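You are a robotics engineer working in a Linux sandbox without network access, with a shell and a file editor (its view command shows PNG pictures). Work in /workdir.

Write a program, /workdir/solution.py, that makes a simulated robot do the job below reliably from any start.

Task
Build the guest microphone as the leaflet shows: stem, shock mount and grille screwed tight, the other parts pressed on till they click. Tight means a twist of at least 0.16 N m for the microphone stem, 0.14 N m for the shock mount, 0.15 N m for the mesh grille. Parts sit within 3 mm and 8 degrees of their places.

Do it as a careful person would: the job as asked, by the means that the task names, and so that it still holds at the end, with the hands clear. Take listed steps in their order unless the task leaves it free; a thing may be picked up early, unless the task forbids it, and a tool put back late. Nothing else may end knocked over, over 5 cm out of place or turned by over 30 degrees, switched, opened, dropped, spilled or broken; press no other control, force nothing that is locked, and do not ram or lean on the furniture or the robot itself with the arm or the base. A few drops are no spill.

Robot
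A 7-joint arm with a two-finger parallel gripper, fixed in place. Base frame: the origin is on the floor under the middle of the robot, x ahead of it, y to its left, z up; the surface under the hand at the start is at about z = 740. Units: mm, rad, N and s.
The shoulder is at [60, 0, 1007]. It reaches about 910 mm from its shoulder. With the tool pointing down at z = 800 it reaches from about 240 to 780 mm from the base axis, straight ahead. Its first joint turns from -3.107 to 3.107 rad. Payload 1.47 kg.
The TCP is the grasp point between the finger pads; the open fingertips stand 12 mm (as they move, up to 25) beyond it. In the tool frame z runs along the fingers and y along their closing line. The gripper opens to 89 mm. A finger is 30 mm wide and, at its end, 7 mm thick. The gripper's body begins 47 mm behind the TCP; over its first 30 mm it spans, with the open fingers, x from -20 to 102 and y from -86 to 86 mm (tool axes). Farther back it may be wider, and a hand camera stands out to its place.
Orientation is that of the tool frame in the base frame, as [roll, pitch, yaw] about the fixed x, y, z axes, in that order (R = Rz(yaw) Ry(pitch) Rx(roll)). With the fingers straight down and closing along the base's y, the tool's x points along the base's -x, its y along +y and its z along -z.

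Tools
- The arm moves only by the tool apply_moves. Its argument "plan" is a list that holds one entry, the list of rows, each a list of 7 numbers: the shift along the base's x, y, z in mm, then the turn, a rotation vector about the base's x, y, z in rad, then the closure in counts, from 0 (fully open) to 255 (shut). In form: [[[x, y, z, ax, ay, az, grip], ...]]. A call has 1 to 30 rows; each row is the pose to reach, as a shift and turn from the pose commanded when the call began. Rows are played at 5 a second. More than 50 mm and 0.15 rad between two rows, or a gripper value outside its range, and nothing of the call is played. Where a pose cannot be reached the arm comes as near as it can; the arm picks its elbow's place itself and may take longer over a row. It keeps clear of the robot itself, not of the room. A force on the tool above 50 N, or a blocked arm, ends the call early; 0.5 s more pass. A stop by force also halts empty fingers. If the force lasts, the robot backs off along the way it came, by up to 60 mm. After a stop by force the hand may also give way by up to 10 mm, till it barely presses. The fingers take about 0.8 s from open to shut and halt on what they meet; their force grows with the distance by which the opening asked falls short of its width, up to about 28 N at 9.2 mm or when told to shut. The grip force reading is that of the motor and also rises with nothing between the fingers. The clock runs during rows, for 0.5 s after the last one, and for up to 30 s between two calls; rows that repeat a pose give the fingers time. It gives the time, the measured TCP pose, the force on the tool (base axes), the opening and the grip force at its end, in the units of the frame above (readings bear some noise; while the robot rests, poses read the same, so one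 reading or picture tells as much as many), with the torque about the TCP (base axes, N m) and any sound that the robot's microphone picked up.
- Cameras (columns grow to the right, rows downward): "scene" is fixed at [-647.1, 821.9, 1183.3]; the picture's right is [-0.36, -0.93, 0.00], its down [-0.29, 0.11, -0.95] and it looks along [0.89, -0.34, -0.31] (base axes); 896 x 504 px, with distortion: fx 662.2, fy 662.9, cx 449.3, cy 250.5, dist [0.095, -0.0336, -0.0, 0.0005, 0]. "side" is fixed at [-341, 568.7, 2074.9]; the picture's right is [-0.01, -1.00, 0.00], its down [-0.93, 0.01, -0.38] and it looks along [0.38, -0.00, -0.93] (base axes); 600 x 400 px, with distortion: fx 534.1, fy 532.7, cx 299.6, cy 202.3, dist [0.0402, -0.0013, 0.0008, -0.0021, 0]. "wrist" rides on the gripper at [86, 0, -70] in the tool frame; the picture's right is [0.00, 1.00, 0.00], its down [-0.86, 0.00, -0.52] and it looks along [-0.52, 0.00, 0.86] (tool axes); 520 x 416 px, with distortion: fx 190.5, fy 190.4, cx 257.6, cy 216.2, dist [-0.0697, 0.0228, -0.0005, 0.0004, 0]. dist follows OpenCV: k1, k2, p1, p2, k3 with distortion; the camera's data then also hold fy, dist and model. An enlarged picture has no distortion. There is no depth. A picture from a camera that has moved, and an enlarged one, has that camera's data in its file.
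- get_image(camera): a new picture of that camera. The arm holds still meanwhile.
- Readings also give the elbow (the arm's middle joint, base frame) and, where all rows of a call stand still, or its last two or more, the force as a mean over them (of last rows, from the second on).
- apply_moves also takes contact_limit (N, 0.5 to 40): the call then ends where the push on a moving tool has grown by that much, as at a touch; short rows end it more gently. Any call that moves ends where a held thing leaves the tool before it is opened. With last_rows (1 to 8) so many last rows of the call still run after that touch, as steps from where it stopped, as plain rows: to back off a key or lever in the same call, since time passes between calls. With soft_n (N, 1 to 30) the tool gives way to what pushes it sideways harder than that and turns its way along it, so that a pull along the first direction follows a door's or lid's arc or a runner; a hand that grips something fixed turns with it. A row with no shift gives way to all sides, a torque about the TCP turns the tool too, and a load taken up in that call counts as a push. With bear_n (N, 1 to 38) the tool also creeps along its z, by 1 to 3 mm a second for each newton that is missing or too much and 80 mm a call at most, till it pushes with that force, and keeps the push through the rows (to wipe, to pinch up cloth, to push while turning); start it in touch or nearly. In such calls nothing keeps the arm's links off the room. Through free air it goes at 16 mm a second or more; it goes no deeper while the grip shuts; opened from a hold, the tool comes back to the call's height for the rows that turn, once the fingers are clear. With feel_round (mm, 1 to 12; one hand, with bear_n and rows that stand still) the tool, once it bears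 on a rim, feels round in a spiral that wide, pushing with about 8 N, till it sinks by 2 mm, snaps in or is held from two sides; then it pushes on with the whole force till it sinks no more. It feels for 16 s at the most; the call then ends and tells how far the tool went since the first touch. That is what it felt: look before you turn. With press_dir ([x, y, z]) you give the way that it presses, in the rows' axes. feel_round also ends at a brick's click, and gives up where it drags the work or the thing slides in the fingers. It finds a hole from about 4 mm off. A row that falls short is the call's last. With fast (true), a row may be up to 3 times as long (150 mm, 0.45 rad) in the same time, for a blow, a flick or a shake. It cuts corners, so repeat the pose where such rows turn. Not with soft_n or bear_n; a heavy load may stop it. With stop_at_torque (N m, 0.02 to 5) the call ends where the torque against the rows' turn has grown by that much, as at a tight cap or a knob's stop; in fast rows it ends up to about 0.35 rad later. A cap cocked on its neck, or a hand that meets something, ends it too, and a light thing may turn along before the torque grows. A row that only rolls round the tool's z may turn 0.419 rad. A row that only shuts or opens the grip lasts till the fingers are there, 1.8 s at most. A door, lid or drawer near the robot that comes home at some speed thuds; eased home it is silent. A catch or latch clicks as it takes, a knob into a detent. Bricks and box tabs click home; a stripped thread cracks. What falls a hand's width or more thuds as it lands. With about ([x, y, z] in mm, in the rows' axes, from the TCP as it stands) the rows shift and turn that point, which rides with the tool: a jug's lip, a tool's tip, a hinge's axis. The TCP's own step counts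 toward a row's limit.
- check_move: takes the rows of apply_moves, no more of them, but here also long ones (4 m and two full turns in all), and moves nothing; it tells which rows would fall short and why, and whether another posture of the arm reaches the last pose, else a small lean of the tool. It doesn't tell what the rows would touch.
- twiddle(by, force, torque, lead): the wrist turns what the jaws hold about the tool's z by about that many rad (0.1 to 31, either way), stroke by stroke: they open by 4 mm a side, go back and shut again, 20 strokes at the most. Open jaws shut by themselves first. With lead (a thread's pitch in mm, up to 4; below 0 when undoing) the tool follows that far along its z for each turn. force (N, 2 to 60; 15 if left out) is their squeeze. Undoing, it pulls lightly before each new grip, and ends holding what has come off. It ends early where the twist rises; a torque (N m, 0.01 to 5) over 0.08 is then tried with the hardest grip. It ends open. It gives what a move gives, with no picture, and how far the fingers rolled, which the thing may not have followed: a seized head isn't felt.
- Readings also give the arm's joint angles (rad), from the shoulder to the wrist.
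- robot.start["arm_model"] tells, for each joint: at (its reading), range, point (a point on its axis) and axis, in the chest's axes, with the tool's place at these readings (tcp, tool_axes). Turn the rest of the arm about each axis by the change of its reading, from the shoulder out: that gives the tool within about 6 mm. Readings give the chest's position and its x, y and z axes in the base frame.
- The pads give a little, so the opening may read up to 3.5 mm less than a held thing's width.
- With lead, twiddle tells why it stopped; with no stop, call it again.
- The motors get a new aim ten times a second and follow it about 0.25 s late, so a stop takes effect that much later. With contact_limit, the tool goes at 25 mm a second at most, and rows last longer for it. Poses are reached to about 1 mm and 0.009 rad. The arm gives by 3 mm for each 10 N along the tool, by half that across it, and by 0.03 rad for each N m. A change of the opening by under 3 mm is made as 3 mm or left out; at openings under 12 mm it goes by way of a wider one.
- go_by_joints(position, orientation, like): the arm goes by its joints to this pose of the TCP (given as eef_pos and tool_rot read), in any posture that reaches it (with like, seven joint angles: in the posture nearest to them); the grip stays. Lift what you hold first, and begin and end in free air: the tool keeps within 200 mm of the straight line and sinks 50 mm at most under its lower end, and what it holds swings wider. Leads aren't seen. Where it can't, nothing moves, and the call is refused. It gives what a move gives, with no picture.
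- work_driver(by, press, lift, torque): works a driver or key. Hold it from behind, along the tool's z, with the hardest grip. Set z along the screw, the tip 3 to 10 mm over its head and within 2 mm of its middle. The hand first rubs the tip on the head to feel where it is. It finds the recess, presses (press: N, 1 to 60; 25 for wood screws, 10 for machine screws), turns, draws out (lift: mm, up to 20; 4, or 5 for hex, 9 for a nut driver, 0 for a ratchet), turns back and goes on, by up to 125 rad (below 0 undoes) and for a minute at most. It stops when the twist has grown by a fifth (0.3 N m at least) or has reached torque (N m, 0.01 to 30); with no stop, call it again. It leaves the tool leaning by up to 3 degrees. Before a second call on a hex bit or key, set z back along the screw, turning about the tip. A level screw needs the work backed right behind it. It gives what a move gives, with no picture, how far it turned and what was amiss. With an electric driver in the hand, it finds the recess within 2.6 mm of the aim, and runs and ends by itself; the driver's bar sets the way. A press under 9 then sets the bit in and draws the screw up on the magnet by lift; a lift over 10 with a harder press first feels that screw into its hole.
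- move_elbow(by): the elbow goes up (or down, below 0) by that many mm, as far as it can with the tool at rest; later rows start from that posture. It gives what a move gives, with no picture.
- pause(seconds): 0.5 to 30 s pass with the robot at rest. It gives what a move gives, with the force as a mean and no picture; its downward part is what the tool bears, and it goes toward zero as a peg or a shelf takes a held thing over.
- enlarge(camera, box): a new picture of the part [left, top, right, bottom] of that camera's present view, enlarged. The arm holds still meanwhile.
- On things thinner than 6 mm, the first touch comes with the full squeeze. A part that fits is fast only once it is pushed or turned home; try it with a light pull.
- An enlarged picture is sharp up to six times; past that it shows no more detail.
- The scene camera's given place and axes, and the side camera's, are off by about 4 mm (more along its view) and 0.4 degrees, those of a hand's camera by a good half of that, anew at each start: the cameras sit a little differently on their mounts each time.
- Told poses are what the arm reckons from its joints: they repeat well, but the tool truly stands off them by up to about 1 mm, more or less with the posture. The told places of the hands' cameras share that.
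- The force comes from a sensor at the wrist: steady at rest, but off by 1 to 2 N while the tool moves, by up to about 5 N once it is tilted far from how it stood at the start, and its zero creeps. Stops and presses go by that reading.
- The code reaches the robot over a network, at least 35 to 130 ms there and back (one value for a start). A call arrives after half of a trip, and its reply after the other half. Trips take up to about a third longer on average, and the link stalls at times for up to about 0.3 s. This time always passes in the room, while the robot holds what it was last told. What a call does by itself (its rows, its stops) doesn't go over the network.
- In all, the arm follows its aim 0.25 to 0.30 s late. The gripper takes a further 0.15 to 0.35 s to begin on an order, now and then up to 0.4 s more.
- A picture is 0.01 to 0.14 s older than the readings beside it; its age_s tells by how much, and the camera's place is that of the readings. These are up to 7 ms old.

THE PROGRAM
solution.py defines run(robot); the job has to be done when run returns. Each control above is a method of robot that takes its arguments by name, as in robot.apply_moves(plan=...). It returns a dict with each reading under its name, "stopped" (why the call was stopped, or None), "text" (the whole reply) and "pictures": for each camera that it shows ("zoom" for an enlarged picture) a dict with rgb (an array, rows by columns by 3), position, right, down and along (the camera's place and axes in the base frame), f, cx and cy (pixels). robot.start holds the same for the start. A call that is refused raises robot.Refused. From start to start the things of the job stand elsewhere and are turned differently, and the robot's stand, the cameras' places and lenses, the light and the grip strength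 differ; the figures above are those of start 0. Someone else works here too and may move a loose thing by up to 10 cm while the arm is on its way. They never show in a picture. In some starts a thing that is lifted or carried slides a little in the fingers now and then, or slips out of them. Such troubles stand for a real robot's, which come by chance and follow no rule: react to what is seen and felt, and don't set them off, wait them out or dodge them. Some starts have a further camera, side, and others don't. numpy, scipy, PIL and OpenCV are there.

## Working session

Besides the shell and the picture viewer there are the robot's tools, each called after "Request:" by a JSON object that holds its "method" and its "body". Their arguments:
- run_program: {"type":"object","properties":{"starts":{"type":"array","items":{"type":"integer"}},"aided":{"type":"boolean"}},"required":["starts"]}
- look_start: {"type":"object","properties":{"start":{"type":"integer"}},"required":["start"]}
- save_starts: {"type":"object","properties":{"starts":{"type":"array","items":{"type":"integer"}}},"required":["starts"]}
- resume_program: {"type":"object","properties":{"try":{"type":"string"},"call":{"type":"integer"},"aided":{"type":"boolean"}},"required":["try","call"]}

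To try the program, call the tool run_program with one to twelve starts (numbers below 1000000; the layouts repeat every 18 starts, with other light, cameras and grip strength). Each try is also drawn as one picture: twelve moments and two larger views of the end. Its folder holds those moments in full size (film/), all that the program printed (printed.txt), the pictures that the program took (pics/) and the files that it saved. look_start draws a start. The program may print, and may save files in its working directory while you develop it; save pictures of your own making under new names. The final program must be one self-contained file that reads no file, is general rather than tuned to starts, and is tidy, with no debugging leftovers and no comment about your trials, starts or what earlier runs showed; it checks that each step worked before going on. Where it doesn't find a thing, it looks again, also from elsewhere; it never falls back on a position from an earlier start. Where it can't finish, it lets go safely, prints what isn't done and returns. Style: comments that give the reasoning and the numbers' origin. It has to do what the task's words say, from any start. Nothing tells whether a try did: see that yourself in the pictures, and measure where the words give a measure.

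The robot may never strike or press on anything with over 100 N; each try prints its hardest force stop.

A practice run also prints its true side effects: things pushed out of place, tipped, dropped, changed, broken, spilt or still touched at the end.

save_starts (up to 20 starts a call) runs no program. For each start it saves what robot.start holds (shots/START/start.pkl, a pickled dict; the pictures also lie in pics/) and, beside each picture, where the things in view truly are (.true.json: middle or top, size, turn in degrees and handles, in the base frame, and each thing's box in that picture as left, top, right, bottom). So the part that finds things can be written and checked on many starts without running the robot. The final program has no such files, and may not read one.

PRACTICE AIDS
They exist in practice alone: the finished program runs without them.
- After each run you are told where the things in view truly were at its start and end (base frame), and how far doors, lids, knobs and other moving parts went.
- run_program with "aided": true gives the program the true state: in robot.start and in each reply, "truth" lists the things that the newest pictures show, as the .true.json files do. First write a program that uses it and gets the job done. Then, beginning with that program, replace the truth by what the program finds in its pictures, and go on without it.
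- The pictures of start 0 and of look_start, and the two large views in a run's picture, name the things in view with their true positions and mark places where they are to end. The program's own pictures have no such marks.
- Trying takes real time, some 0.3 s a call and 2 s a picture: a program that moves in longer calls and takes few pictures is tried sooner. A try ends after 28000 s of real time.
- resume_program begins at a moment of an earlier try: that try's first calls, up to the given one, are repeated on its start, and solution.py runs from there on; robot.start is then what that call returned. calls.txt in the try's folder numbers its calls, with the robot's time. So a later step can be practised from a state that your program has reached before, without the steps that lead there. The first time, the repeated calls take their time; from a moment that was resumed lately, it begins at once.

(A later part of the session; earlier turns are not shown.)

```bash
cd /workdir; cat src/0_head.py src/a_geometry.py src/b_things.py src/c_arm.py
```

```text
"""Builds the guest microphone on its foot, in the order of the leaflet.

Stem and shock mount are screwed on, body and capsule pressed on, the grille is screwed over
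them, and last the foam cover and the pop screen are pressed on.

All things are found with the hand's camera, by fitting models of their shapes and colours to its
pictures. Each part is looked at closely, taken with a hold that also reaches its place, measured
in the fingers against what it goes on, and lowered by touch. A screwed part is done when the wrist
feels its twist, a pressed one when its click is heard, and either only once it is seen on its
place. After a setback the part is looked for anew and tried again.

Units are mm, rad, N and N m, in the robot's base frame.
"""

from collections import Counter, namedtuple
from contextlib import suppress
from copy import copy
from dataclasses import dataclass
from functools import cached_property
from itertools import product

import cv2
import numpy as np
from numpy.linalg import inv
from scipy.spatial.transform import Rotation


class Setback(Exception):
    """A step did not work out; the caller may look again and retry."""


class Cramped(Setback):
    """The arm stopped short of the robot's own body."""


class Slipped(Setback):
    """The part has left the fingers."""


# ----------------------------------------------------------------------------------------------
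# Poses: 4 x 4 matrices in mm, one or a stack of them
# ----------------------------------------------------------------------------------------------

EX, EY, UP = np.eye(3)


def pose(position=(0, 0, 0), turn=(0, 0, 0)):
    """The pose at a position, turned by a rotation vector."""
    position, turn = np.broadcast_arrays(np.asarray(position, float), np.asarray(turn, float))
    result = np.zeros(position.shape[:-1] + (4, 4))
    matrices = Rotation.from_rotvec(np.array(turn).reshape(-1, 3)).as_matrix()
    result[..., :3, :3] = matrices.reshape(turn.shape + (3,))
    result[..., :3, 3] = position
    result[..., 3, 3] = 1
    return result


def turned(axis, angles):
    return pose(turn=np.multiply.outer(angles, axis))


def shifted(frame, shift):
    return pose(shift) @ frame


def place_of(frame):
    return frame[..., :3, 3]


def axis_of(frame):
    return frame[..., :3, 2]


def heading_of(frame):
    return np.arctan2(frame[..., 1, 0], frame[..., 0, 0])


def tilt_of(frame):
    return np.arccos(np.clip(frame[..., 2, 2], -1, 1))


def carry(frame, points):
    """Points given in a frame (or in each of a stack of frames), in the frame's parent."""
    return points @ np.swapaxes(frame[..., :3, :3], -1, -2) + frame[..., None, :3, 3]


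def step_between(start, end):
    """Shift and rotation vector, in the base's axes, that lead from one pose to another."""
    turn = end[..., :3, :3] @ np.swapaxes(start[..., :3, :3], -1, -2)
    vector = Rotation.from_matrix(turn.reshape(-1, 3, 3)).as_rotvec().reshape(turn.shape[:-1])
    return np.concatenate([place_of(end) - place_of(start), vector], axis=-1)


def stepped(start, step):
    result = pose(turn=step[..., 3:]) @ start
    result[..., :3, 3] = place_of(start) + step[..., :3]
    return result


def length(vectors):
    return np.linalg.norm(vectors, axis=-1)


def unit(vectors):
    return vectors / np.maximum(length(vectors), 1e-9)[..., None]


def wrapped(angles):
    return (angles + np.pi) % (2 * np.pi) - np.pi


def full_circle(count):
    return np.arange(count) * 2 * np.pi / count


def grid(*axes):
    return np.stack(np.meshgrid(*axes, indexing="ij"), axis=-1).reshape(-1, len(axes))


def midpoints(span, spacing):
    """Evenly spread fractions of a span, about one for each spacing."""
    count = max(1, round(span / spacing))
    return (np.arange(count) + 0.5) / count


# ----------------------------------------------------------------------------------------------
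# Shapes: one description serves to see a thing and to keep clear of it
# ----------------------------------------------------------------------------------------------

BOARD, WOOD, STEEL, BLACK, GREY, WHITE, BLUE, GOLD, ORANGE, CAVITY = range(10)


class Loft:
    """A rectangular core (none, for a round thing), swept up z with a changing radius round it.

    The profile lists (radius, height, colour of the surface that ends there), from the middle of
    the underside to the middle of the top. A hole is drawn as a dark disc over its mouth.
    """

    def __init__(self, profile, core=(0, 0), at=(0, 0, 0), turn=(0, 0, 0)):
        self.frame, self.core = pose(at, turn), np.array(core, float)
        self.corners = np.array([(0, profile[0][1])] + [corner[:2] for corner in profile], float)
        self.colours = [corner[2] for corner in profile]
        self.inner, self.outward = self._ring()
        along = unit(np.diff(self.corners, axis=0))
        self.normals = [self.outward * rise - UP * spread for spread, rise in along]

    def moved(self, shift):
        other = copy(self)
        other.frame = shifted(self.frame, shift)
        return other

    def _ring(self):
        """Points round the core, and the outward direction at each."""
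        inner, angles = [], []
        signs = np.array([[1, 1], [-1, 1], [-1, -1], [1, -1], [1, 1]])
        for quarter, (here, onward) in enumerate(zip(signs * self.core, signs[1:] * self.core)):
            side = np.linspace(here, onward, int(length(onward - here) / 2) + 1)[1:]
            inner += [here] * 17 + list(side)
            angles += list(quarter + np.arange(17) / 16) + [quarter + 1] * len(side)
        angles, flat = np.array(angles) * np.pi / 2, np.zeros(len(angles))
        return np.c_[inner, flat], np.c_[np.cos(angles), np.sin(angles), flat]

    def _rim(self, index):
        radius, height = self.corners[index]
        return self.inner * (radius > 0) + self.outward * radius + UP * height

    def _rows(self, band, spacing):
        low, high = self._rim(band), self._rim(band + 1)
        return [low + (high - low) * t for t in midpoints(length(high - low).max(), spacing)]

    @staticmethod
    def _thinned(row, spacing):
        along = np.append(0, np.cumsum(length(np.diff(row, axis=0))))
        return np.searchsorted(along, midpoints(along[-1], spacing) * along[-1])

    def _placed(self, points, directions, *numbers):
        columns = [carry(self.frame, points)] + [d @ self.frame[:3, :3].T for d in directions]
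        return np.column_stack(columns + [np.broadcast_to(n, len(points)) for n in numbers])

    def spots(self, spacing):
        """Surface samples as rows of point, normal, colour and area."""
        for band, colour in enumerate(self.colours):
            rows = self._rows(band, spacing)
            width = length(self._rim(band + 1) - self._rim(band)).mean() / len(rows)
            for row in rows:
                keep = self._thinned(row, spacing)
                area = width * length(np.diff(row, axis=0)).sum() / len(keep)
                yield self._placed(row[keep], [self.normals[band][keep]], colour, area)

    def edges(self, spacing):
        """Edge samples as rows of point, tangent, the two faces' normals, and whether the edge
        shows as a line when it is not on the outline."""
        for index in range(1, len(self.colours)):
            rim, below, above = self._rim(index), self.normals[index - 1], self.normals[index]
            keep = self._thinned(rim, min(spacing, 0.35 * (self.corners[index, 0] + self.core[0])))
            marked = self.colours[index - 1] != self.colours[index] or below[0] @ above[0] < 0.3
            tangents = np.cross(UP, self.outward[keep])
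            yield self._placed(rim[keep], [tangents, below[keep], above[keep]], marked)
        for band, normals in enumerate(self.normals):
            if self.corners[band + 1, 1] - self.corners[band, 1] > 2.5:  # a wall can be an outline
                bends = length(np.roll(normals, -1, axis=0) - normals) > 1e-6
                tangents = unit(self._rim(band + 1) - self._rim(band))[bends]
                faces = [normals[bends], np.roll(normals, -1, axis=0)[bends]]
                for row in self._rows(band, spacing):
                    yield self._placed(row[bends], [tangents, *faces], False)

    def distance(self, points):
        """Distance from the solid, below zero inside it."""
        local = carry(inv(self.frame), points)
        beyond = np.abs(local[:, :2]) - self.core
        radial = length(np.maximum(beyond, 0)) + np.minimum(beyond.max(1), 0)
        least = np.full(len(points), np.inf)
        for (r0, z0), (r1, z1) in zip(self.corners, self.corners[1:]):
            if z1 > z0:
                height = np.clip(local[:, 2], z0, z1)
                aside = radial - np.interp(height, (z0, z1), (r0, r1))
                over = local[:, 2] - height
                least = np.minimum(least, np.where(over, np.hypot(aside.clip(0), over), aside))
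        return least


def block(size, colour, top=None, **placing):
    """A box that stands on its origin."""
    profile = [(0.2, 0, colour), (0.2, size[2], colour), (0, size[2], top or colour)]
    return Loft(profile, core=np.array(size[:2]) / 2 - 0.2, **placing)


def farthest_out(points):
    """The points that stand out in some direction; they span the outline from any side."""
    directions = np.random.default_rng(0).normal(size=(400, 3))
    return np.unique(points[np.argmax(directions @ points.T, axis=1)], axis=0)


class Shape:
    def __init__(self, *lofts, spacing=2.5):
        self.lofts = lofts
        spots = np.concatenate([row for loft in lofts for row in loft.spots(spacing)])
        outside = spots[:, :3] + 0.3 * spots[:, 3:6]  # leave out what another piece covers
        spots = spots[np.min([loft.distance(outside) for loft in lofts], axis=0) > 0]
        # 300 spots, drawn by area, are enough to score a pose by its colours.
        draw = np.random.default_rng(0).choice(len(spots), 300, p=spots[:, 7] / spots[:, 7].sum())
        self.spots, self.normals = spots[draw, :3], spots[draw, 3:6]
        self.colours = spots[draw, 6].astype(int)
        edges = [np.concatenate(list(loft.edges(spacing))) for loft in lofts]
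        self.hulls = [farthest_out(rows[:, :3]) for rows in edges]
        edges = np.concatenate(edges)
        self.edges, self.tangents, self.before, self.after = np.split(edges[:, :12], 4, axis=1)
        self.marked = edges[:, 12] > 0
        self.centre = (self.edges.min(0) + self.edges.max(0)) / 2
        self.radius = length(self.edges - self.centre).max()
        self.extremes = farthest_out(self.edges)

    def distance(self, frame, points, horizon):
        """Distance of points from the shape; beyond the horizon, from the ball round it."""
        local = carry(inv(frame), points.reshape(-1, 3))
        least = length(local - self.centre) - self.radius
        near = least < horizon
        least[near] = np.min([loft.distance(local[near]) for loft in self.lofts], axis=0)
        return least.reshape(points.shape[:-1])


# ----------------------------------------------------------------------------------------------
# The things. Sizes in mm are measured from close pictures.
# ----------------------------------------------------------------------------------------------

TABLE_Z = 740.0
BOARD_Z = 746.0
BOARD_SIZE = np.array([580.0, 260.0])
STUD_AT = np.array([28.0, 0.0, 0.0])  # on the foot
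SOCKET_AT = np.array([-48.0, 0.0, 0.0])

BOARD_SHAPE = Shape(block((*BOARD_SIZE, BOARD_Z - TABLE_Z), BOARD), spacing=8)
HOLDER_SHAPE = Shape(block((32, 40, 16), GREY))
LEAFLET_SHAPE = Shape(block((420, 306, 1), WHITE, at=(0, 76.5, 132.5), turn=EX * np.pi / 3),
                      spacing=8)
FOOT_SHAPE = Shape(
    Loft([(24, 0, BLACK), (26, 4, BLACK), (26, 15, BLACK), (25, 18, BLACK), (0, 18, GREY)],
         core=(54, 26)),
    block((18, 26, 16), BLACK, top=WHITE, at=SOCKET_AT + UP * 18),
    block((4.7, 12.8, 0.05), WHITE, top=BLACK, at=SOCKET_AT + UP * 34),
    Loft([(3.75, 18, STEEL), (3.75, 28, STEEL), (3, 29, STEEL), (0, 29, WHITE)], at=STUD_AT))
STEM_SHAPE = Shape(Loft([
    (15, 0, STEEL), (15, 19.5, STEEL), (8, 19.5, STEEL), (8, 56, STEEL), (11, 56, STEEL),
    (11, 60, STEEL), (3.75, 60, STEEL), (3.75, 70, STEEL), (0, 70, STEEL)]))
MOUNT_SHAPE = Shape(Loft([
    (15, 0, BLACK), (15, 14, BLACK), (29, 14, BLACK), (29, 43, BLACK), (28, 44, BLACK),
    (23, 44, GREY), (0, 44, BLACK)]))
BODY_SHAPE = Shape(Loft([
    (19, 0, BLUE), (21, 2, BLUE), (21, 34, BLUE), (21, 36, STEEL), (21, 71, BLUE), (21, 80, STEEL),
    (17.5, 80, BLUE), (17.5, 87, STEEL), (3.5, 87, STEEL), (3.5, 95, GOLD), (0, 95, GOLD)]))
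CAPSULE_SHAPE = Shape(Loft([
    (4, 0, BLACK), (11, 0, GOLD), (11.5, 0.5, GOLD), (11.5, 21, GOLD), (10.5, 22, GOLD),
    (9, 22, GOLD), (0, 22, WHITE)]), spacing=1.8)
GRILLE_SHAPE = Shape(Loft([
    (18, 0, BLACK), (21, 0, STEEL), (21, 8, STEEL), (21.5, 39, GREY), (19.5, 45, STEEL),
    (0, 46, WHITE)]))
FOAM_SHAPE = Shape(Loft([
    (22, 0, CAVITY), (26.7, 0, ORANGE), (28.7, 2, ORANGE), (28.7, 45, ORANGE), (28, 50, ORANGE),
    (25.7, 54.5, ORANGE), (19, 57.3, ORANGE), (0, 58, ORANGE)]))
SCREEN_SHAPE = Shape(
    block((4, 12, 16), STEEL),
    block((12.5, 16, 26.5), BLACK, at=UP * 16),
    Loft([(2.75, 42.5, STEEL), (2.75, 142, STEEL), (0, 142, STEEL)]),
    Loft([(35, -4, GREY), (39, -4, BLACK), (40, -3, BLACK), (40, 3, BLACK), (39, 4, BLACK),
          (35, 4, BLACK), (0, 4, GREY)], at=UP * 182, turn=EY * np.pi / 2))


def stances(shape, *turns):
    """The shape turned in these ways, with its middle at the origin."""
    return np.concatenate([np.reshape(turn, (-1, 4, 4)) for turn in turns]) @ pose(-shape.centre)


@dataclass(eq=False)
class Thing:
    name: str
    shape: Shape
    stances: np.ndarray = None  # the ways in which it may be found resting, in the board's axes
    blob: float = 0.0  # radius of the patch of its colours that it makes from above
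    shake: tuple = (4, 4, 3, 0.12, 0.12, 0.12)  # how far off (mm, rad) a guess at its pose may be
    pose: np.ndarray = None  # None while its place is not known

    @property
    def centre(self):
        return carry(self.pose, self.shape.centre[None])[0]


# A way to take a part: the width between the pads, the height on its axis at which they take it,
# the turns about that axis (in half turns; at 0 they close along its y), and how far the
# fingertips may reach past that point.
Grip = namedtuple("Grip", "width waist spins reaches", defaults=((0,), (12, 8.5, 5, 2.5)))


@dataclass(eq=False)
class Part(Thing):
    seat: np.ndarray = None  # where the middle of its underside belongs, on the foot
    entry: float = 0.0  # how far over that it first meets what it goes on
    rest: float = 0.0  # how far over it the part comes to rest, till it is screwed or pressed
    grips: tuple = ()  # the first is the usual one, the others are for when it lies awkwardly
    round: bool = True
    twist: float = 0.0  # that makes it tight (N m); none for a part that clicks
    lead: float = 0.0  # of its thread
< truncated lines 343-498 >
... (-105, 170). The upper arm meets it with the first joint at
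# 1.85, and turns of the hand can add 0.3 to what is planned.
MAST_SIDE = 1.55


class Kinematics:
    """The arm's joints, for many poses at once, with the elbow upright (third joint at zero)."""

    def __init__(self, start):
        model = start["arm_model"]
        chest = pose(start["chest position"])
        chest[:3, :3] = np.transpose(start["chest axes"])
        tool = pose(model["tcp"])
        tool[:3, :3] = np.transpose(model["tool_axes"])
        self.tool = chest @ tool
        self.readings = np.array(model["at"])
        self.points = carry(chest, np.array(model["point"]))
        self.axes = unit(np.array(model["axis"]) @ chest[:3, :3].T)
        # Plans stay off the stops, the stretched elbow and the straight wrist (sixth joint at
        # zero), where the wrist would flip.
        self.low, self.high = (np.array(model["range"]) + [0.08, -0.08]).T
        self.low[3], self.low[5] = 0.45, 0.25

    def forward(self, joints):
        """Tool poses, and a point and the direction of each joint's axis."""
        frame = np.tile(np.eye(4), (len(joints), 1, 1))
        points, axes = [], []
        for point, axis, change in zip(self.points, self.axes, (joints - self.readings).T):
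            points.append(carry(frame, point[None])[:, 0])
            axes.append(frame[:, :3, :3] @ axis)
            frame = frame @ pose(point) @ turned(axis, change) @ pose(-point)
        return frame @ self.tool, np.stack(points, axis=1), np.stack(axes, axis=1)

    def follow(self, tools, seed):
        """Joint angles near the seed for each tool pose (damped least squares), and which fit."""
        joints = np.array(np.broadcast_to(seed, (len(tools), 7)))
        joints[:, 0] += joints[:, 2]
        joints[:, 2] = 0
        scale = np.array([1 / 300] * 3 + [1] * 3)  # 300 mm weigh as much as a radian
        active = np.arange(len(tools))
        for _ in range(40):
            reached, points, axes = self.forward(joints[active])
            error = step_between(reached, tools[active]) * scale
            far = length(error) > 5e-4
            if not far.any():
                return joints, np.ones(len(tools), bool)
            levers = np.cross(axes, place_of(reached)[:, None] - points)
            jacobian = (np.concatenate([levers, axes], axis=2) * scale)[far]
            jacobian[:, 2] = 0
            normal = jacobian @ np.swapaxes(jacobian, 1, 2) + 1e-3 * np.eye(7)
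            change = np.linalg.solve(normal, jacobian @ error[far, :, None])[..., 0]
            active = active[far]
            joints[active] += change / np.maximum(1, np.abs(change).max(1, keepdims=True) / 0.4)
        return joints, ~np.isin(np.arange(len(tools)), active)

    def solve(self, tools):
        """Joint angles for each tool pose, and which of them are usable."""
        away = place_of(tools) - 250 * axis_of(tools) - self.points[0]  # shoulder to wrist
        seed = np.tile([0.0, 0.3, 0.0, 1.7, 0.0, 1.2, 0.0], (len(tools), 1))
        seed[:, 0] = np.arctan2(away[:, 1], away[:, 0])
        seed[:, 6] = wrapped(seed[:, 0] - heading_of(tools))
        joints, fits = self.follow(tools, seed)
        joints[:, [0, 4, 6]] = wrapped(joints[:, [0, 4, 6]])
        return joints, fits & np.all((joints > self.low) & (joints < self.high), axis=1)

    def link_centres(self, joints):
        """Centres of balls that hold the forearm, the elbow and the wrist."""
        tools, points, axes = self.forward(joints)
        forearm = [points[:, 5] - axes[:, 4] * back for back in range(0, 350, 57)]
        return np.stack(forearm + [points[:, 3], points[:, 6],
                                   place_of(tools) - 240 * axis_of(tools)], axis=1)


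class Arm:
    """Moves the hand through what is known of the room, and keeps the last readings."""

    def __init__(self, robot, room):
        self.robot, self.room = robot, room
        self.kinematics = Kinematics(robot.start)
        self.asked_opening = FULL_OPENING
        self.held = None  # the part in the fingers
        self.hold = None  # its pose in the tool frame
        self.held_width = 0.0
        self.clicked = False  # since this was last cleared
        self.read(robot.start)

    def read(self, reply):
        self.reply = reply
        turn = Rotation.from_euler("xyz", reply["tool_rot"]).as_rotvec()
        self.tool = pose(reply["eef_pos"], turn)
        self.joints = np.array(reply["joint angles"])
        self.opening = reply["gripper_width"]
        heard = str(reply.get("heard"))  # a push fit snaps going in, and pops coming out
        self.clicked = (self.clicked or "snap" in heard or "click" in heard) and "pop" not in heard
        if self.held:
            self.held.pose = self.tool @ self.hold

    def take_hold(self, part, hold):
        self.held, self.hold = part, hold
        part.pose = self.tool @ hold

    def play(self, steps, **options):
        """Runs rows (shift and turn from here) and tells whether a stop ended them."""
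        closure = np.clip(255 * (1 - self.asked_opening / FULL_OPENING), 0, 255)
        rows = [[*map(float, step), float(closure)] for step in steps]
        try:
            self.read(self.robot.apply_moves(plan=[rows], **options))
        except self.robot.Refused as refusal:
            raise Setback(f"a move was refused ({refusal})") from refusal
        stop = self.reply["stopped"] or ""
        if self.held and self.opening < self.held_width / 2:
            self.held = None
            raise Slipped("it slipped out of the fingers")
        if self.held and "left the tool" in stop:
            raise Slipped("the pads no longer feel it")
        if "robot's body" in stop:
            raise Cramped("the arm came too near the robot's body")
        if "passed its limit" in stop or "blocked" in stop:
            raise Setback("the hand met something")
        return bool(stop)

    def set_opening(self, opening):
        self.asked_opening = min(opening, FULL_OPENING)
        self.play(np.zeros((1, 6)))

    def bear(self, force, rows, **options):
        """Presses down with a force for so many rows."""
        self.play(np.zeros((rows, 6)), bear_n=force, press_dir=[0, 0, -1], **options)

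    def relax(self, force):
        """Takes off such a push. The arm's aim then lies about 0.75 mm a newton deeper than the
        hand; a stop by force on the way up brings the two together again."""
        self.play(np.outer(np.linspace(0.075, 0.75, 10) * force, [0, 0, 1, 0, 0, 0]),
                  contact_limit=force / 2)

    def right_elbow(self, slack):
        """The elbow drifts aside as the hand turns. Past the slack (mm), it is put upright."""
        joints, _ = self.kinematics.follow(self.tool[None], self.joints)
        if length(self.kinematics.forward(joints)[1][0, 3] - self.reply["elbow"]) > slack:
            with suppress(self.robot.Refused):
                self.read(self.robot.move_elbow(by=80))

    def glide(self, *legs):
        """Runs along chains of close poses, easing off at the end of each chain."""
        path, stalls = np.concatenate([self._eased(leg) for leg in legs]), 0
        while len(path):
            if stalls or len(path) > 8:
                self.right_elbow(15 if self.joints[0] > MAST_SIDE - 0.2 else 45)
            steps = step_between(self.tool, path[:30 if not stalls else 2])
            # Rotation vectors jump at half a turn, so a call ends short of that.
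            count = int(np.argmax(np.append(length(steps[:, 3:]) > 2.4, True)))
            try:
                self.play(steps[:count])
            except Cramped:  # go on from there in short calls, with the elbow raised between them
                stalls += 1
                if stalls > 2:
                    raise
                left = step_between(self.tool, path[:count])
                path = path[np.argmin(length(left[:, :3]) + 300 * length(left[:, 3:])):]
                continue
            if length(place_of(self.tool) - place_of(path[count - 1])) > 12:
                raise Setback("the arm fell short of its aim")
            path = path[count:]

    @staticmethod
    def _eased(leg):
        steps = step_between(leg[:-1], leg[1:])
        # A row may go 50 mm and 0.15 rad; the rest is room for the arm's lag.
        cost = np.maximum(length(steps[:, :3]) / 45, length(steps[:, 3:]) / 0.115) + 1e-9
        along = np.append(0, np.cumsum(cost))
        paces = np.array([0.5] + [1.0] * max(0, int(np.ceil(along[-1] - 1.3))) + [0.6, 0.2])
        marks = np.interp(np.cumsum(paces) / paces.sum() * along[-1], along, np.arange(len(leg)))
        index = np.minimum(marks.astype(int), len(steps) - 1)
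        return stepped(leg[index], steps[index] * (marks - index)[:, None])

    def slide(self, target):
        """A straight move."""
        self.glide(np.stack([self.tool, target]))

    def feel(self, target, pace=20.0, force=3.5):
        """A straight move, by pace mm a row, that ends at a touch; tells whether it did.

        The force reads up to 2 N off on the move, so a lighter touch could not be trusted.
        """
        step = step_between(self.tool, target)
        count = int(np.clip(np.ceil(max(length(step[:3]) / pace, length(step[3:]) / 0.1)), 1, 30))
        return self.play(np.outer(np.arange(1, count + 1) / count, step), contact_limit=force)

    def moving_points(self):
        points = hand_points(self.opening)
        if self.held:
            shape = self.held.shape
            points = np.r_[points, carry(self.hold, np.r_[shape.extremes, shape.spots[:100]])]
        return points

    def gaps(self, tools, joints, points, ignore=()):
        """For each pose: the gaps between things and the arm, which carries these points in its
        tool frame, and the arm's least height over the table."""
        room, ignore = self.room, (*ignore, self.held)
        links, hand = self.kinematics.link_centres(joints), carry(tools, points)
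        column = length(hand[..., :2] - self.kinematics.points[0, :2]) - 75  # the arm's own foot
        gaps = np.c_[room.distance(links, ignore, horizon=90) - LINK_RADII,
                     np.minimum(room.distance(hand, ignore), column)]
        return gaps, np.minimum((room.height(links) - LINK_RADII).min(1), room.height(hand).min(1))

    def ranked(self, paths, points, margin, ignore=(), merits=0.0):
        """Of short paths (a stack of stacks of poses), those that the arm can follow with a
        margin to all things. First come those with most air round them and least travel."""
        keep = np.flatnonzero(self.room.height(carry(paths, points)).min(axis=(1, 2)) > 1.5)
        if len(keep):
            joints, usable = self.kinematics.solve(paths[keep].reshape(-1, 4, 4))
            usable = usable.reshape(len(keep), -1).all(1)
            keep, joints = keep[usable], joints.reshape(len(keep), -1, 7)[usable]
        if not len(keep):
            return paths[keep]
        tools = paths[keep].reshape(-1, 4, 4)
        gaps, heights = self.gaps(tools, joints.reshape(-1, 7), points, ignore)
        gaps, heights = gaps.reshape(len(keep), -1), heights.reshape(len(keep), -1)
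        free = (gaps.min(1) > margin) & (heights.min(1) > 1.5)
        cost = (np.sqrt(((30 - gaps).clip(0) ** 2).sum(1)) / 10
                + 2 * length(joints[:, 0] - self.joints)
                + 10 * (np.abs(joints[..., 6]).max(1) - 2.4).clip(0)  # the last joint near its stop
                + 60 * (joints[..., 0].max(1) - MAST_SIDE).clip(0)
                - np.broadcast_to(merits, len(paths))[keep])
        return paths[keep[free][np.argsort(cost[free])]]

    def climb(self, tool, joints, points, inward):
        """The way up from a pose, perhaps sloping towards the robot, as far as it is in reach
        and has 12 mm of air (or, less a little, as much as at its foot). Gives poses and joints."""
        slope = UP + inward * unit((self.kinematics.points[0] - place_of(tool)) * (1, 1, 0))
        tools = shifted(tool, np.outer(np.arange(0, 460, 10), slope))
        joints, fits = self.kinematics.follow(tools, joints)
        gaps = self.gaps(tools, joints, points)[0].min(1)
        good = fits & (joints[:, 3] > 0.4) & (gaps >= min(12, gaps[0] - 2))
        count = 1 + np.argmin(np.append(good[1:], False))
        return tools[:count], joints[:count]

    def route(self, target):
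        """Legs of the lowest free way to a pose: up, across by the joints, down. Or None."""
        kinematics, points = self.kinematics, self.moving_points()
        ends = (self.tool, self.joints), (target, kinematics.solve(target[None])[0][0])
        lowest = min(self.tool[2, 3], target[2, 3])
        for slopes in product((0, 0.7), repeat=2):
            climbs = [self.climb(*end, points, slope) for end, slope in zip(ends, slopes)]
            for level in lowest + np.arange(0, 400, 30):
                (up, first), (down, last) = (
                    (tools[:count], joints[count - 1]) for tools, joints in climbs
                    for count in [max(1, np.sum(tools[:, 2, 3] < level + 5))])
                middle = np.linspace(first, last, int(np.abs(last - first).max() / 0.03) + 2)
                across = kinematics.forward(middle)[0]
                # Across, the hand keeps 18 mm of air (less only near an end that has less), and
                # stays over the height of loose parts, since one may have been moved unseen.
                gaps, heights = self.gaps(across, middle, points)
                gaps, way = gaps.min(1), np.abs(middle - first).max(1)
                needed = np.minimum(gaps[0] - 1 + 25 * way, gaps[-1] - 1 + 25 * (way[-1] - way))
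                if np.all(gaps >= np.clip(needed, 3, 18)) and heights.min() > 64:
                    across[0], across[-1] = up[-1], down[-1]
                    return [leg for leg in (up, across, down[::-1]) if len(leg) > 1]
        return None

    def allows(self, poses):
        """Asks the robot whether it can follow these poses without meeting itself."""
        rows, turn = [], np.zeros(3)
        for step in step_between(self.tool, poses):  # past half a turn, keep the way round
            ways = step[3:] + np.outer((0, -2 * np.pi), unit(step[3:]))
            turn = ways[np.argmin(length(ways - turn))]
            rows.append([*map(float, step[:3]), *map(float, turn), 0.0])
        try:
            return "fall short" not in self.robot.check_move(plan=[rows])["text"]
        except self.robot.Refused:
            return False

    def go_to_first(self, paths):
        """Goes to the start of the first of these paths to which there is a way; gives that path,
        or None."""
        for path in paths[:8]:
            legs = self.route(path[0])
            if legs:
                way = np.concatenate(legs)
                if self.allows(np.r_[way[np.linspace(0, len(way) - 1, 16).astype(int)], path]):
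                    self.glide(*legs)
                    return path
        return None
```

```bash
cd /workdir; sed -n 215,330p src/b_things.py; sed -n 1,50p src/c_arm.py
```

```text
    rest: float = 0.0  # how far over it the part comes to rest, till it is screwed or pressed
    grips: tuple = ()  # the first is the usual one, the others are for when it lies awkwardly
    round: bool = True
    twist: float = 0.0  # that makes it tight (N m); none for a part that clicks
    lead: float = 0.0  # of its thread
    crown: float = 0.0  # the height of the face on which fingertips can press it
    pin: float = 0.0  # the room that they leave between them there
    squeeze: float = 0.0  # the opening that holds it; shut for all but the soft foam


def round_part(name, shape, blob, seat, **facts):
    """A part that may stand, lean over an edge of the board, stand on its head or lie."""
    quarters, sixteenths = turned(UP, full_circle(4)), turned(UP, full_circle(16))
    turns = (np.eye(4), quarters @ turned(EY, 0.25), turned(EY, np.pi),
             sixteenths @ turned(EY, np.pi / 2))
    return Part(name, shape, stances(shape, *turns), blob, seat=STUD_AT + UP * seat, **facts)


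def make_parts():
    """The parts in the leaflet's order. Pads reach 12 mm past the waist, which leaves the
    fingertips 4 mm or more short of what the part goes on."""
    return [
        round_part("microphone stem", STEM_SHAPE, 18, seat=18, entry=11, rest=4.5,
                   grips=(Grip(30, 16), Grip(16, 38)), twist=0.16, lead=1.25),
        round_part("shock mount", MOUNT_SHAPE, 29, seat=78, entry=10, rest=4.5,
                   grips=(Grip(58, 24),), twist=0.14, lead=1.25),
        round_part("microphone body", BODY_SHAPE, 28, seat=96, entry=26, rest=2,
                   grips=(Grip(42, 58), Grip(42, 40), Grip(42, 20)), crown=87, pin=16),
        round_part("microphone capsule", CAPSULE_SHAPE, 12, seat=183, entry=8, rest=3,
                   grips=(Grip(23, 16),), crown=22),
        round_part("mesh grille", GRILLE_SHAPE, 21, seat=176, entry=29, rest=3.5,
                   grips=(Grip(43, 26),), twist=0.15, lead=1.0),
        round_part("foam cover", FOAM_SHAPE, 29, seat=178.5, entry=43.5, rest=2,
                   grips=(Grip(58, 42),), crown=58, squeeze=50),
        # It is taken by the faces of its disc or, if it has fallen flat, by the sides of its plug.
        Part("pop screen", SCREEN_SHAPE, stances(SCREEN_SHAPE, turned(UP, full_circle(24)[:12])),
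             18, (4, 4, 0.5, 0.01, 0.01, 0.15), seat=SOCKET_AT + UP * 18.5, entry=15.5, rest=3,
             grips=(Grip(8, 206, (0.5, -0.5)), Grip(17, 31, (0, 1), (4, 1, -2))), round=False,
             crown=222),
    ]


CELL = 4.0  # of the maps from above, which cover all that the arm can reach
MAP_CORNER = np.array([-900.0, -900.0])
MAP = np.pad(grid(*[np.arange(480) * CELL] * 2) + MAP_CORNER, [(0, 0), (0, 1)]).reshape(480, 480, 3)
CLUTTER_Z = TABLE_Z + 110  # unknown things count as this high; a heap of cloth is about 90


class Room:
    """Where things are believed to be."""

    def __init__(self):
        self.board = Thing("work board", BOARD_SHAPE)
        self.foot = Thing("microphone foot", FOOT_SHAPE)
        self.leaflet = Thing("leaflet", LEAFLET_SHAPE,
                             stances(LEAFLET_SHAPE, turned(UP, np.linspace(-0.6, 0.6, 11))), 0,
                             (15, 15, 0, 0, 0, 0.08))
        self.holder = Thing("pop screen's holder", HOLDER_SHAPE)
        # Lying flat, it is placed by the patch that its plug makes, and turned to suit the disc.
        flat = turned(UP, full_circle(72)) @ turned(EY, np.pi / 2) @ pose(-UP * 26)
        self.fallen_screen = Thing("pop screen", SCREEN_SHAPE, flat, 11,
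                                   (2, 2, 2, 0.02, 0.02, 0.02))
        self.parts = make_parts()
        self.built = []  # the parts that are home
        self.clutter = np.full(MAP.shape[:2], 1000.0)  # distance from anything unknown

    def known(self, but=()):
        things = [self.foot, self.leaflet, self.holder, *self.parts]
        return [thing for thing in things if thing.pose is not None and thing not in but]

    def home(self, part):
        return self.foot.pose @ pose(part.seat)

    def near_home(self, part):
        return length((part.centre - place_of(self.home(part)))[:2]) < 30

    def place_foot(self, frame):
        self.foot.pose = frame
        for part in self.built:
            part.pose = None if frame is None else self.home(part)

    def assembly(self):
        """The foot with all that is built on it, as one thing to look for."""
        shape = Shape(*FOOT_SHAPE.lofts,
                      *[loft.moved(part.seat) for part in self.built for loft in part.shape.lofts])
        return Thing(self.foot.name, shape, stances(shape, turned(UP, full_circle(24))), 55,
                     (10, 10, 0, 0, 0, 0.15))

    def on_board(self, points):
        """Points in the board's frame: x along it, y away from the robot."""
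        return carry(inv(self.board.pose), points.reshape(-1, 3)).reshape(points.shape)

    def beyond_board(self, points):
        """How far points lie outside the board's edge; below zero over the board."""
        return (np.abs(self.on_board(points)[..., :2]) - BOARD_SIZE / 2).max(-1)

    def height(self, points):
        """Of points over the table or the board."""
        return points[..., 2] - np.where(self.beyond_board(points) < 0, BOARD_Z, TABLE_Z)

    def settled(self, shape, poses):
        """The poses, raised or lowered till the shape rests on the table or the board."""
        return shifted(poses, -self.height(carry(poses, shape.extremes)).min(-1)[..., None] * UP)

    def distance(self, points, ignore=(), horizon=30):
        """Distance of points from the nearest thing that stands on the table or the board."""
        cells = ((points[..., :2] - MAP_CORNER) / CELL).round().astype(int).clip(0, len(MAP) - 1)
        least = np.hypot(self.clutter[cells[..., 0], cells[..., 1]],
                         (points[..., 2] - CLUTTER_Z).clip(0))
        for thing in self.known(ignore):
            least = np.minimum(least, thing.shape.distance(thing.pose, points, horizon))
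        return least


# ----------------------------------------------------------------------------------------------
# The arm
# ----------------------------------------------------------------------------------------------

FULL_OPENING = 89.0
FINGER_HALF_WIDTH = 15.0
HAND_DOWN = turned(EY, np.pi)  # fingers down; the camera is on the -x side and looks along +x
SAFE_Z = 1040.0  # TCP height at which the fingertips pass 10 mm or more over the leaflet


def tip_reach(opening):
    """How far the fingertips stand beyond the TCP: 12 mm open, 25 shut, on 55 mm links."""
    return np.sqrt(55.0 ** 2 - (opening / 2 - 9.0) ** 2) - 30.0


def box_points(x, y, z, spacing):
    """Points on the faces of a box with the given ranges."""
    axes = [np.linspace(a, b, int(np.ceil(abs(b - a) / spacing)) + 1) for a, b in (x, y, z)]
    points = grid(*axes)
    return points[np.any((points == points.min(0)) | (points == points.max(0)), axis=1)]


def gripper_pieces(opening):
    """The gripper's outside in the tool frame, from the data sheet and from pictures of it."""
    tip, pad = tip_reach(opening), opening / 2
    width = (-FINGER_HALF_WIDTH, FINGER_HALF_WIDTH)
    finger = np.concatenate([box_points(width, (pad, pad + 7), (tip - 16, tip), 8),
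                             grid([-5, 5], [pad + 14], [tip - 20, tip - 9]),  # a rib on its back
                             box_points(width, (pad, pad + 14), (tip - 60, tip - 28), 16)])
    knuckle = box_points((-12, 12), (pad + 14, 57 + opening / 3), (-90, tip - 60), 24)
    palm = box_points((-25, 25), (-52, 52), (-75, -47), 26)
    return [finger, finger * [1, -1, 1], knuckle, knuckle * [1, -1, 1], palm]


def hand_points(opening):
    return np.concatenate([
        *gripper_pieces(opening),
        box_points((-38, 38), (-52, 52), (-150, -95), 28),  # housing
        box_points((-58, -38), (-16, 16), (-119, -80), 20),  # the box on its back
        box_points((-38, 38), (-58, 58), (-200, -170), 39),  # flange and its plug
        box_points((72, 104), (-17, 17), (-102, -60), 17),  # camera
        box_points((50, 80), (-15, 15), (-135, -115), 30),  # its bracket
    ])


LINK_RADII = np.array([55.0] * 7 + [60, 55, 48])
# A mast stands on the robot at about (-105, 170). The upper arm meets it with the first joint at
# 1.85, and turns of the hand can add 0.3 to what is planned.
```

```bash
cd /workdir; cat src/f_job.py
```

```text
# ----------------------------------------------------------------------------------------------
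# The job
# ----------------------------------------------------------------------------------------------

STANDOFF = 70.0  # the hand stops this far back from a grip, to look once more
HOVER = 45.0  # from this far over its entry, a held part does not hide what it goes on
ROLL_LIMIT = 2.7  # strokes stay 0.35 rad short of the last joint's stops
TURNS = 3  # of each thread
# Angles between the fingers and a part's axis, the handiest first. Over 0 the camera is towards
# the part's top; at 65 a lying part is taken with little lean, and stood up with the hand clear.
SLANTS = np.radians([0, -10, -20, -30, 15, 30, 40, 65, 78, 90, -90, 102, -102, 115, 140, 155])


def holds_of(part):
    """Poses that the part may have in the tool frame, each with the width between the pads."""
    for width, waist, spins, reaches in part.grips:
        for slant, reach, higher, spin in product(SLANTS, reaches, (0, 4), spins):
            hold = (pose(UP * (tip_reach(width) - reach)) @ turned(EY, np.pi - slant)
                    @ pose(-UP * (waist + higher)) @ turned(UP, np.pi * spin))
            if part.shape.distance(hold, hand_points(width + 3), 5).min() > 0.5:
                yield hold, width


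def alike(part, frame):
    """The poses in which the part looks as it does in this one."""
    if not part.round:
        return frame[None]
    level = np.cross(UP, axis_of(frame)) @ frame[:3, :3]  # as y lies in a grip from above
    return frame @ turned(UP, np.arctan2(level[1], level[0]) + full_circle(32))


def backed(tools, distances):
    """Each tool pose, drawn back along its fingers by each of the distances."""
    return tools[:, None] @ pose(-np.outer(distances, UP))


def raised(tools, heights):
    return shifted(tools[:, None], np.outer(heights, UP))


def open_hand(width, gap):
    """The hand opened round a width, as far forward as its tips come when they shut on it."""
    opening = width + 2 * gap
    return hand_points(opening) + UP * max(0, tip_reach(width) - tip_reach(opening))


class Builder:
    def __init__(self, robot):
        self.room = Room()
        self.arm = Arm(robot, self.room)
        self.eyes = Eyes(robot, self.arm, self.room)
        self.tries = 0  # to put the part on with the present grip
        self.uses = Counter()  # of each hold, on the present part

    # Planning

    def grip_paths(self, part, hold, width, gap):
        """Ways down to the part for this hold, each ending with the lift."""
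        tools = alike(part, part.pose) @ inv(hold)
        paths = np.concatenate([backed(tools, (STANDOFF, 40, 15, 0)), raised(tools, [STANDOFF])], 1)
        lean = np.pi - tilt_of(tools)
        return self.arm.ranked(paths[lean < 0.9], open_hand(width, gap), gap - 2,
                               merits=-20 * lean[lean < 0.9])

    def seat_paths(self, part, hold, width, spare=2.0):
        """Ways down to the part's place for this hold, each ending with the retreat. Before the
        grip they are planned with room to spare, since the true hold will differ a little."""
        tools = alike(part, self.room.home(part)) @ pose(UP * (part.rest - spare)) @ inv(hold)
        # The way begins 12 mm aside, lest the rings of what is built be taken for the part's own.
        paths = np.concatenate([raised(tools @ pose(EY * 12), [part.entry - part.rest + HOVER]),
                                raised(tools, (20, 0)), backed(tools, (30, STANDOFF))], 1)
        return self.arm.ranked(paths, open_hand(width, 5), 1.0 + spare, ignore=[part])

    def parking_paths(self, part, hold, width):
        """Ways to set the part down on free board: upright if the hold allows that, else lying
        with its top away from the robot, which is how it is best taken up again."""
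        room = self.room

        def paths_to(poses, merits):
            tools = poses.reshape(-1, 4, 4) @ inv(hold)
            paths = np.concatenate([raised(tools, (STANDOFF, 30, 0)), backed(tools, [STANDOFF])], 1)
            return self.arm.ranked(paths, open_hand(width, 5), 6, ignore=[part], merits=merits)

        def paths_to_spots(turns):
            poses = room.settled(part.shape, outward[:, None] @ stances(part.shape, turns))
            return paths_to(poses, np.repeat(merits[best], poses.shape[1]))

        spots = carry(room.board.pose, grid(np.arange(-240, 241, 40), np.arange(-80, 81, 40), [25]))
        air = room.distance(spots, ignore=[part], horizon=80)
        reach = length(spots[:, :2] - self.arm.kinematics.points[0, :2])
        merits = air.clip(0, 80) / 2 - np.abs(reach - 480) / 10
        best = [index for index in np.argsort(-merits) if air[index] > part.shape.radius + 8][:12]
        outward = pose(spots[best], np.outer(np.arctan2(spots[best, 1], spots[best, 0]), UP))
        if part.round:
            upright = paths_to_spots(turned(UP, full_circle(16)))
        else:  # the pop screen stands only in its holder
            upright = paths_to(room.holder.pose, 0)
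        lying = turned(UP, np.linspace(-1.5, 1.5, 7)) @ turned(EY, np.pi / 2)
        return upright if len(upright) else paths_to_spots(lying[:, None] @ turned(UP, [0, np.pi]))

    def approach(self, part):
        """Opens the hand and brings it before the part, with the handiest hold that can put the
        part on, or else with one that can set it down better. A hold that has twice come to
        nothing is passed over. Gives the grip's pose, the hold and its width."""
        arm = self.arm
        holds = [(hold, width) for hold, width in holds_of(part) if self.uses[hold.tobytes()] < 2]
        # The fingers keep 8 mm from its sides, or as little as 3 where its neighbours crowd it.
        aims = [*product([self.seat_paths], (8, 4.5)), *product([self.parking_paths], (8, 4.5, 3))]
        for (onward, gap), (hold, width) in product(aims, holds):
            paths = self.grip_paths(part, hold, width, gap)
            if len(paths) and len(onward(part, hold, width)):
                arm.set_opening(width + 2 * gap)
                path = arm.go_to_first(paths)
                if path is not None:
                    return path[3], hold, width
        raise Setback("the hand can't get at it")

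    # Taking and leaving

    def pick(self, part):
        arm, eyes = self.arm, self.eyes
        grip, hold, width = self.approach(part)
        part.pose = grip @ hold
        if not eyes.check(part, eyes.look_at(part), (0.7, 0.7, 0.2, 0.005, 0.005, 0.01)):
            raise Setback("it is no longer where it was")
        grip = part.pose @ inv(hold)
        arm.slide(grip @ pose(-UP * (STANDOFF - 10)))
        arm.feel(grip @ pose(-UP * 6))
        if length(place_of(arm.tool) - place_of(grip)) > 9:
            raise Setback("the fingers touched something on the way down")
        arm.feel(grip, pace=2.5)
        arm.set_opening(part.squeeze)
        if not (part.squeeze or width) - 5 < arm.opening < width + 2.5:  # pads give by 3.5 mm
            raise Setback(f"the fingers closed to {arm.opening:.0f} mm instead of on it")
        # The pads have centred it, but along them it is where it was seen.
        off = step_between(hold, inv(arm.tool) @ part.pose) * (1, 0, 1, 0, 1, 0)
        arm.take_hold(part, stepped(hold, off))
        arm.held_width, arm.clicked, self.tries = width, False, 0
        self.uses[hold.tobytes()] += 1
        if not self.lift():
            raise Setback("it did not come up with the fingers")

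    def lift(self):
        """Raises the held part by 40 mm, pulling only lightly; tells whether it came. From its
        place, where it may sit askew, it comes off along its axis."""
        arm, start, part = self.arm, self.arm.tool, self.arm.held
        way = axis_of(part.pose) if self.room.near_home(part) and tilt_of(part.pose) < 0.6 else UP
        if (arm.feel(shifted(start, way * 6), pace=1.5, force=6)
                or arm.feel(shifted(start, way * 40), force=8)):
            return False
        # The opening tells whether a hard part is still there, but not whether the foam is.
        return not part.squeeze or self.eyes.check_hold([self.eyes.look_at(part)])

    def let_go(self):
        """Opens the fingers by 5 mm a side and draws them back along their length."""
        arm = self.arm
        arm.held = None
        arm.set_opening(max(arm.held_width, arm.opening) + 10)
        arm.slide(arm.tool @ pose(-UP * STANDOFF))

    def park(self, part):
        """Sets the held part down on the board."""
        arm = self.arm
        path = arm.go_to_first(self.parking_paths(part, arm.hold, arm.held_width))
        if path is None:
            raise Setback("there is no room to set it down")
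        place = path[2] @ arm.hold
        self.eyes.check_hold([self.eyes.look_at(part)])
        tool = place @ inv(arm.hold)
        arm.slide(shifted(tool, UP * (STANDOFF - 10)))
        if not arm.feel(shifted(tool, UP * 8)):
            arm.feel(shifted(tool, -UP * 6), pace=1.5)
        if not part.round and tilt_of(place) < 0.5 and self.above(tool) > part.entry / 2:
            self.hop(part, tool)  # it has missed the holder's slot
        self.let_go()

    # Putting a part on

    def sight_seat(self, part, whole_foot):
        """Measures, in the same pictures, the held part and what it is to go on. Gives the tool's
        pose in which the part is home."""
        room, eyes = self.room, self.eyes
        ends = np.stack([place_of(room.home(part)) + UP * part.entry, place_of(part.pose)])
        close = eyes.zoom(ends.mean(0), length(ends[1] - ends[0]) / 3 + 32)
        if not eyes.check_hold([close, eyes.look_at(part)]):
            raise Setback("it does not sit in the fingers as it was taken")
        if whole_foot:
            if not eyes.check(room.foot, eyes.look_at(room.foot), 2 * LEVEL_SPREAD, if_hidden=True):
                eyes.in_doubt = True
                raise Setback("the foot is no longer where it was")
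            room.place_foot(room.foot.pose)
        # The nearest edges tell best where the mouth is: from the bottom up, shift the foot to
        # agree with each thing on it.
        for below in map(copy, [room.foot, *(room.built if part.round else [])][-3:]):
            before = place_of(below.pose)
            eyes.check(below, close, (2, 2, 0, 0, 0, 0))
            room.place_foot(shifted(room.foot.pose, place_of(below.pose) - before))
        homes = alike(part, room.home(part))
        home = homes[np.argmin(length(step_between(part.pose, homes)[:, 3:]))]
        return home @ inv(self.arm.hold)

    def above(self, tool):
        """How far the hand is over this pose."""
        return self.arm.tool[2, 3] - tool[2, 3]

    def insert(self, part):
        """Lowers the held part onto its stud or into its socket, as far as it goes by itself."""
        arm = self.arm
        self.tries += 1
        path = arm.go_to_first(self.seat_paths(part, arm.hold, arm.held_width, 0))
        if path is None:
            raise Setback("there is no way to its place")
        for height, whole_foot in ((12, True), (3, False)):
            tool = self.sight_seat(part, whole_foot)
            change = step_between(path[2], tool)
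            if length(change[:2]) > 15 or length(change[3:]) > 0.2:  # more than the plan allows for
                raise Setback("it has shifted in the fingers")
            if arm.feel(shifted(tool, UP * (part.entry + height)), force=6):
                raise Setback("it touched something on the way down")
        arm.slide(shifted(tool, UP * (part.entry + 3)))  # once more, to take up the arm's play
        if part.squeeze:
            # Squeezed, the foam binds on the grille's dome; let go, it slides down by itself.
            with suppress(Slipped):
                arm.feel(shifted(tool, UP * (part.entry - 14)), pace=1.0, force=2.5)
            self.let_go()
            part.pose = shifted(self.room.home(part), UP * part.rest)
        elif not (self.lower(part, tool) or (self.rub if part.round else self.hop)(part, tool)):
            raise Setback("it did not go on")

    def lower(self, part, tool):
        """Lowers the part towards the tool's pose till it touches; tells whether it went in."""
        if not self.arm.feel(shifted(tool, -UP * 4), pace=1.5):
            self.eyes.in_doubt = True
            raise Setback("it met nothing where its place was")
        return self.above(tool) < part.rest + 2.5  # rims lie 4.5 mm or more over the rest

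    def rub(self, part, tool):
        """Searches on from a rim; tells whether the part went in. Mostly it hangs on the mouth's
        chamfer, where a yielding push is enough and a spiral would only drag the foot about."""
        arm, rim = self.arm, self.above(tool)
        for force, manner in ((4, {"soft_n": 1}), (8, {"feel_round": 4})):
            arm.bear(force, 7, **manner)
            height = self.above(tool)
            arm.relax(force)
            if height < part.rest + (4.5 if rim - height > 2.5 else 2.5):
                return True
        return False

    def hop(self, part, tool):
        """Rubbing would swing the pop screen in the fingers, so it hops from spot to spot of a
        spiral. They lie 1 mm apart, for a slot with 0.5 mm to spare on each side."""
        rim = self.above(tool)
        for count in range(1, 16):
            aim = shifted(tool, turned(UP, 2.4 * count)[:3, 0] * 0.55 * np.sqrt(count))
            self.arm.slide(shifted(aim, UP * (rim + 2)))
            if self.lower(part, aim) or rim - self.above(tool) > part.entry / 2:
                return True
        return False

    def is_on(self, part):
        """Whether the part is on its place, fast or not. Its height is seen to about 3 mm. The
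        foam may hang askew on the grille; a touch from above then lets it drop."""
        off = place_of(part.pose) - place_of(self.room.home(part))
        aside, highest, tilt = (6, part.entry, 0.3) if part.squeeze else (4, part.rest + 3.5, 0.14)
        return length(off[:2]) < aside and -5 < off[2] < highest and tilt_of(part.pose) < tilt

    def confirm(self, part):
        seen = self.eyes.check(part, self.eyes.look_at(part), (0.7, 0.7, 1.5, 0.01, 0.01, 0.01))
        if not (seen and self.is_on(part)):
            self.eyes.in_doubt |= not part.squeeze  # the work on it may have shifted the foot
            raise Setback("it is not to be seen on its place")

    def come_over(self, part, opening, tips):
        """Brings the fingers over a part that is on its place, along its axis, and checks that it
        is there. Gives the tool's pose with the fingertips at a height over its underside."""
        arm = self.arm
        place = place_of(part.pose) + UP * (tips + tip_reach(opening))
        tools = pose(place, np.outer(full_circle(16), UP)) @ HAND_DOWN
        arm.set_opening(opening)
        path = arm.go_to_first(
            arm.ranked(raised(tools, (STANDOFF, 30, 0)), hand_points(opening), 2, ignore=[part]))
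        if path is None:
            raise Setback("the hand can't get over it")
        before = place_of(part.pose)
        self.confirm(part)
        return shifted(path[-1], (place_of(part.pose) - before) * (1, 1, 0))

    # Making it fast

    def free_roll(self, part, width):
        """The widest range of the last joint through which the hand can roll where it is."""
        arm = self.arm
        angles = np.linspace(-ROLL_LIMIT, ROLL_LIMIT, 37)
        tools = arm.tool @ turned(UP, angles - arm.joints[6])
        joints = np.tile(arm.joints, (len(angles), 1))
        free = arm.gaps(tools, joints, hand_points(width + 10), [part])[0].min(1) > 2
        here = np.argmin(np.abs(angles - arm.joints[6]))
        run = angles[free & (np.cumsum(~free) == np.cumsum(~free)[here])]
        if len(run) < 6:
            raise Setback("there is no room to turn it")
        return run[0], run[-1]

    def roll(self, angle, pace, lead=0.0, **options):
        """Rolls the hand clockwise, following a thread down; tells whether a stop ended that."""
        count = int(np.ceil(abs(angle) / pace))
        angles = np.arange(1, count + 1) / count * angle
        return self.arm.play(np.outer(angles, [0, 0, -lead / (2 * np.pi), 0, 0, -1]), **options)

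    def screw(self, part):
        """Turns the part home, stroke by stroke, and on till the twist is well over the mark."""
        arm, width, tips = self.arm, part.grips[0].width, part.grips[0].waist - 12
        if arm.held and tilt_of(arm.hold) > np.pi - 0.1:
            arm.held = None
        else:
            if arm.held:
                self.let_go()
            if arm.feel(self.come_over(part, width + 12, tips + 1)):
                raise Setback("the fingers touched something on the way down")
        first, last = self.free_roll(part, width)
        axis, arm.held_width = place_of(arm.tool) * (1, 1, 0), width
        turned_by, creep, twists = 0.0, 0, [0.0]
        while turned_by < 2 * np.pi * (TURNS + 2):
            arm.set_opening(width + 10)
            while arm.joints[6] > first + 0.15:
                self.roll(max(first - arm.joints[6], -2.9), 0.4)
            left = max(0, TURNS - turned_by / (2 * np.pi)) * part.lead
            height = self.room.home(part)[2, 3] + left + tips + tip_reach(width)
            arm.slide(pose(axis + UP * height, UP * (heading_of(arm.tool) + np.pi)) @ HAND_DOWN)
            unloaded = arm.reply["moment"][2]
            arm.set_opening(0)
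            if abs(arm.opening - width) > 4:
                raise Setback("it is not between the fingers")
            while arm.joints[6] < last - 0.1:
                start, heading = arm.joints[6], heading_of(arm.tool)
                if creep:  # the twist rises over a third of a radian, up to a hard stop
                    self.roll(0.035, 1, part.lead)
                    creep -= 1
                elif self.roll(min(last - start, 2.9), 0.4 if turned_by < 13 else 0.1, part.lead,
                               stop_at_torque=0.08):
                    creep = 8
                turned_by += wrapped(heading - heading_of(arm.tool))
                twists.append(arm.reply["moment"][2] - unloaded)
                if twists[-1] > 0.07:
                    creep = 4
                # Readings scatter by about 0.02 N m, hence two of them and a third to spare.
                if min(twists[-2:]) > 1.35 * part.twist or twists[-1] > 2.5 * part.twist:
                    self.let_go()
                    return
        raise Setback("it turns without getting tight")

    def bear_down(self, travel):
        """Presses ever harder, up to the most that a push fit needs, till the part clicks or the
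        hand has sunk by the travel."""
        arm, top = self.arm, self.arm.tool[2, 3]
        for force in (6, 11, 16, 21, 26, 31):
            arm.bear(force, 7, soft_n=1)
            if arm.clicked or top - arm.tool[2, 3] > travel:
                break
        arm.relax(force)

    def press(self, part):
        """Presses the part home: in the grip or, if it slides in that, with the fingertips."""
        arm = self.arm
        if arm.held:
            arm.held = None
            self.bear_down(part.rest + 1)
            self.let_go()
        if not arm.clicked:
            tool = self.come_over(part, part.pin, part.crown)
            depth = part.pose[2, 3] - self.room.home(part)[2, 3]
            if not arm.feel(shifted(tool, UP * 6)):
                arm.feel(shifted(tool, -UP * (depth + 5)), pace=1.5)
            self.bear_down(depth + 8)
            arm.slide(shifted(arm.tool, UP * STANDOFF))
        if not arm.clicked:
            raise Setback("it did not click")

    # The whole

    def advance(self, part):
        """Takes the part as far as it can be taken in one go; tells whether it is home."""
        arm = self.arm
        if self.eyes.in_doubt:
            self.eyes.survey()
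        if not arm.held:
            self.eyes.locate(part)
            if not self.is_on(part):
                self.pick(part)
        if arm.held:
            if self.tries >= 2 or not len(self.seat_paths(part, arm.hold, arm.held_width, 0)):
                self.park(part)
                return False
            self.insert(part)
        if part.twist:
            self.screw(part)
        else:
            self.press(part)
        part.pose = self.room.home(part)
        self.confirm(part)
        return True

    def back_off(self):
        """Gets clear after a setback: with the part, unless that is gone or caught."""
        arm = self.arm
        with suppress(Setback):
            if arm.held and self.lift():
                return
            arm.held = None
            arm.set_opening(arm.opening + 12)
            arm.feel(arm.tool @ pose(-UP * 45), force=10)

    def retire(self):
        """Sets down what is still held, and takes the hand clear."""
        for _ in range(3):
            with suppress(Setback):
                if self.arm.held:
                    self.park(self.arm.held)
                self.arm.feel(shifted(self.arm.tool, UP * 40), force=10)
                return

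    def install(self, part):
        self.arm.clicked = False
        self.uses.clear()
        for attempt in range(12):
            self.eyes.in_doubt |= attempt % 4 == 3 and not self.arm.held
            try:
                if self.advance(part):
                    self.room.built.append(part)
                    self.room.place_foot(self.room.foot.pose)
                    return
            except Setback as setback:
                print(f"{part.name}: {setback}")
                self.back_off()
        raise Setback(f"the {part.name} could not be put on")


def run(robot):
    builder = Builder(robot)
    try:
        for part in builder.room.parts:
            builder.install(part)
    except Setback as setback:
        print(f"Stopped: {setback}.")
    builder.retire()
    missing = [part.name for part in builder.room.parts if part not in builder.room.built]
    print(f"Not done: {', '.join(missing)}." if missing else "The microphone is built.")
```

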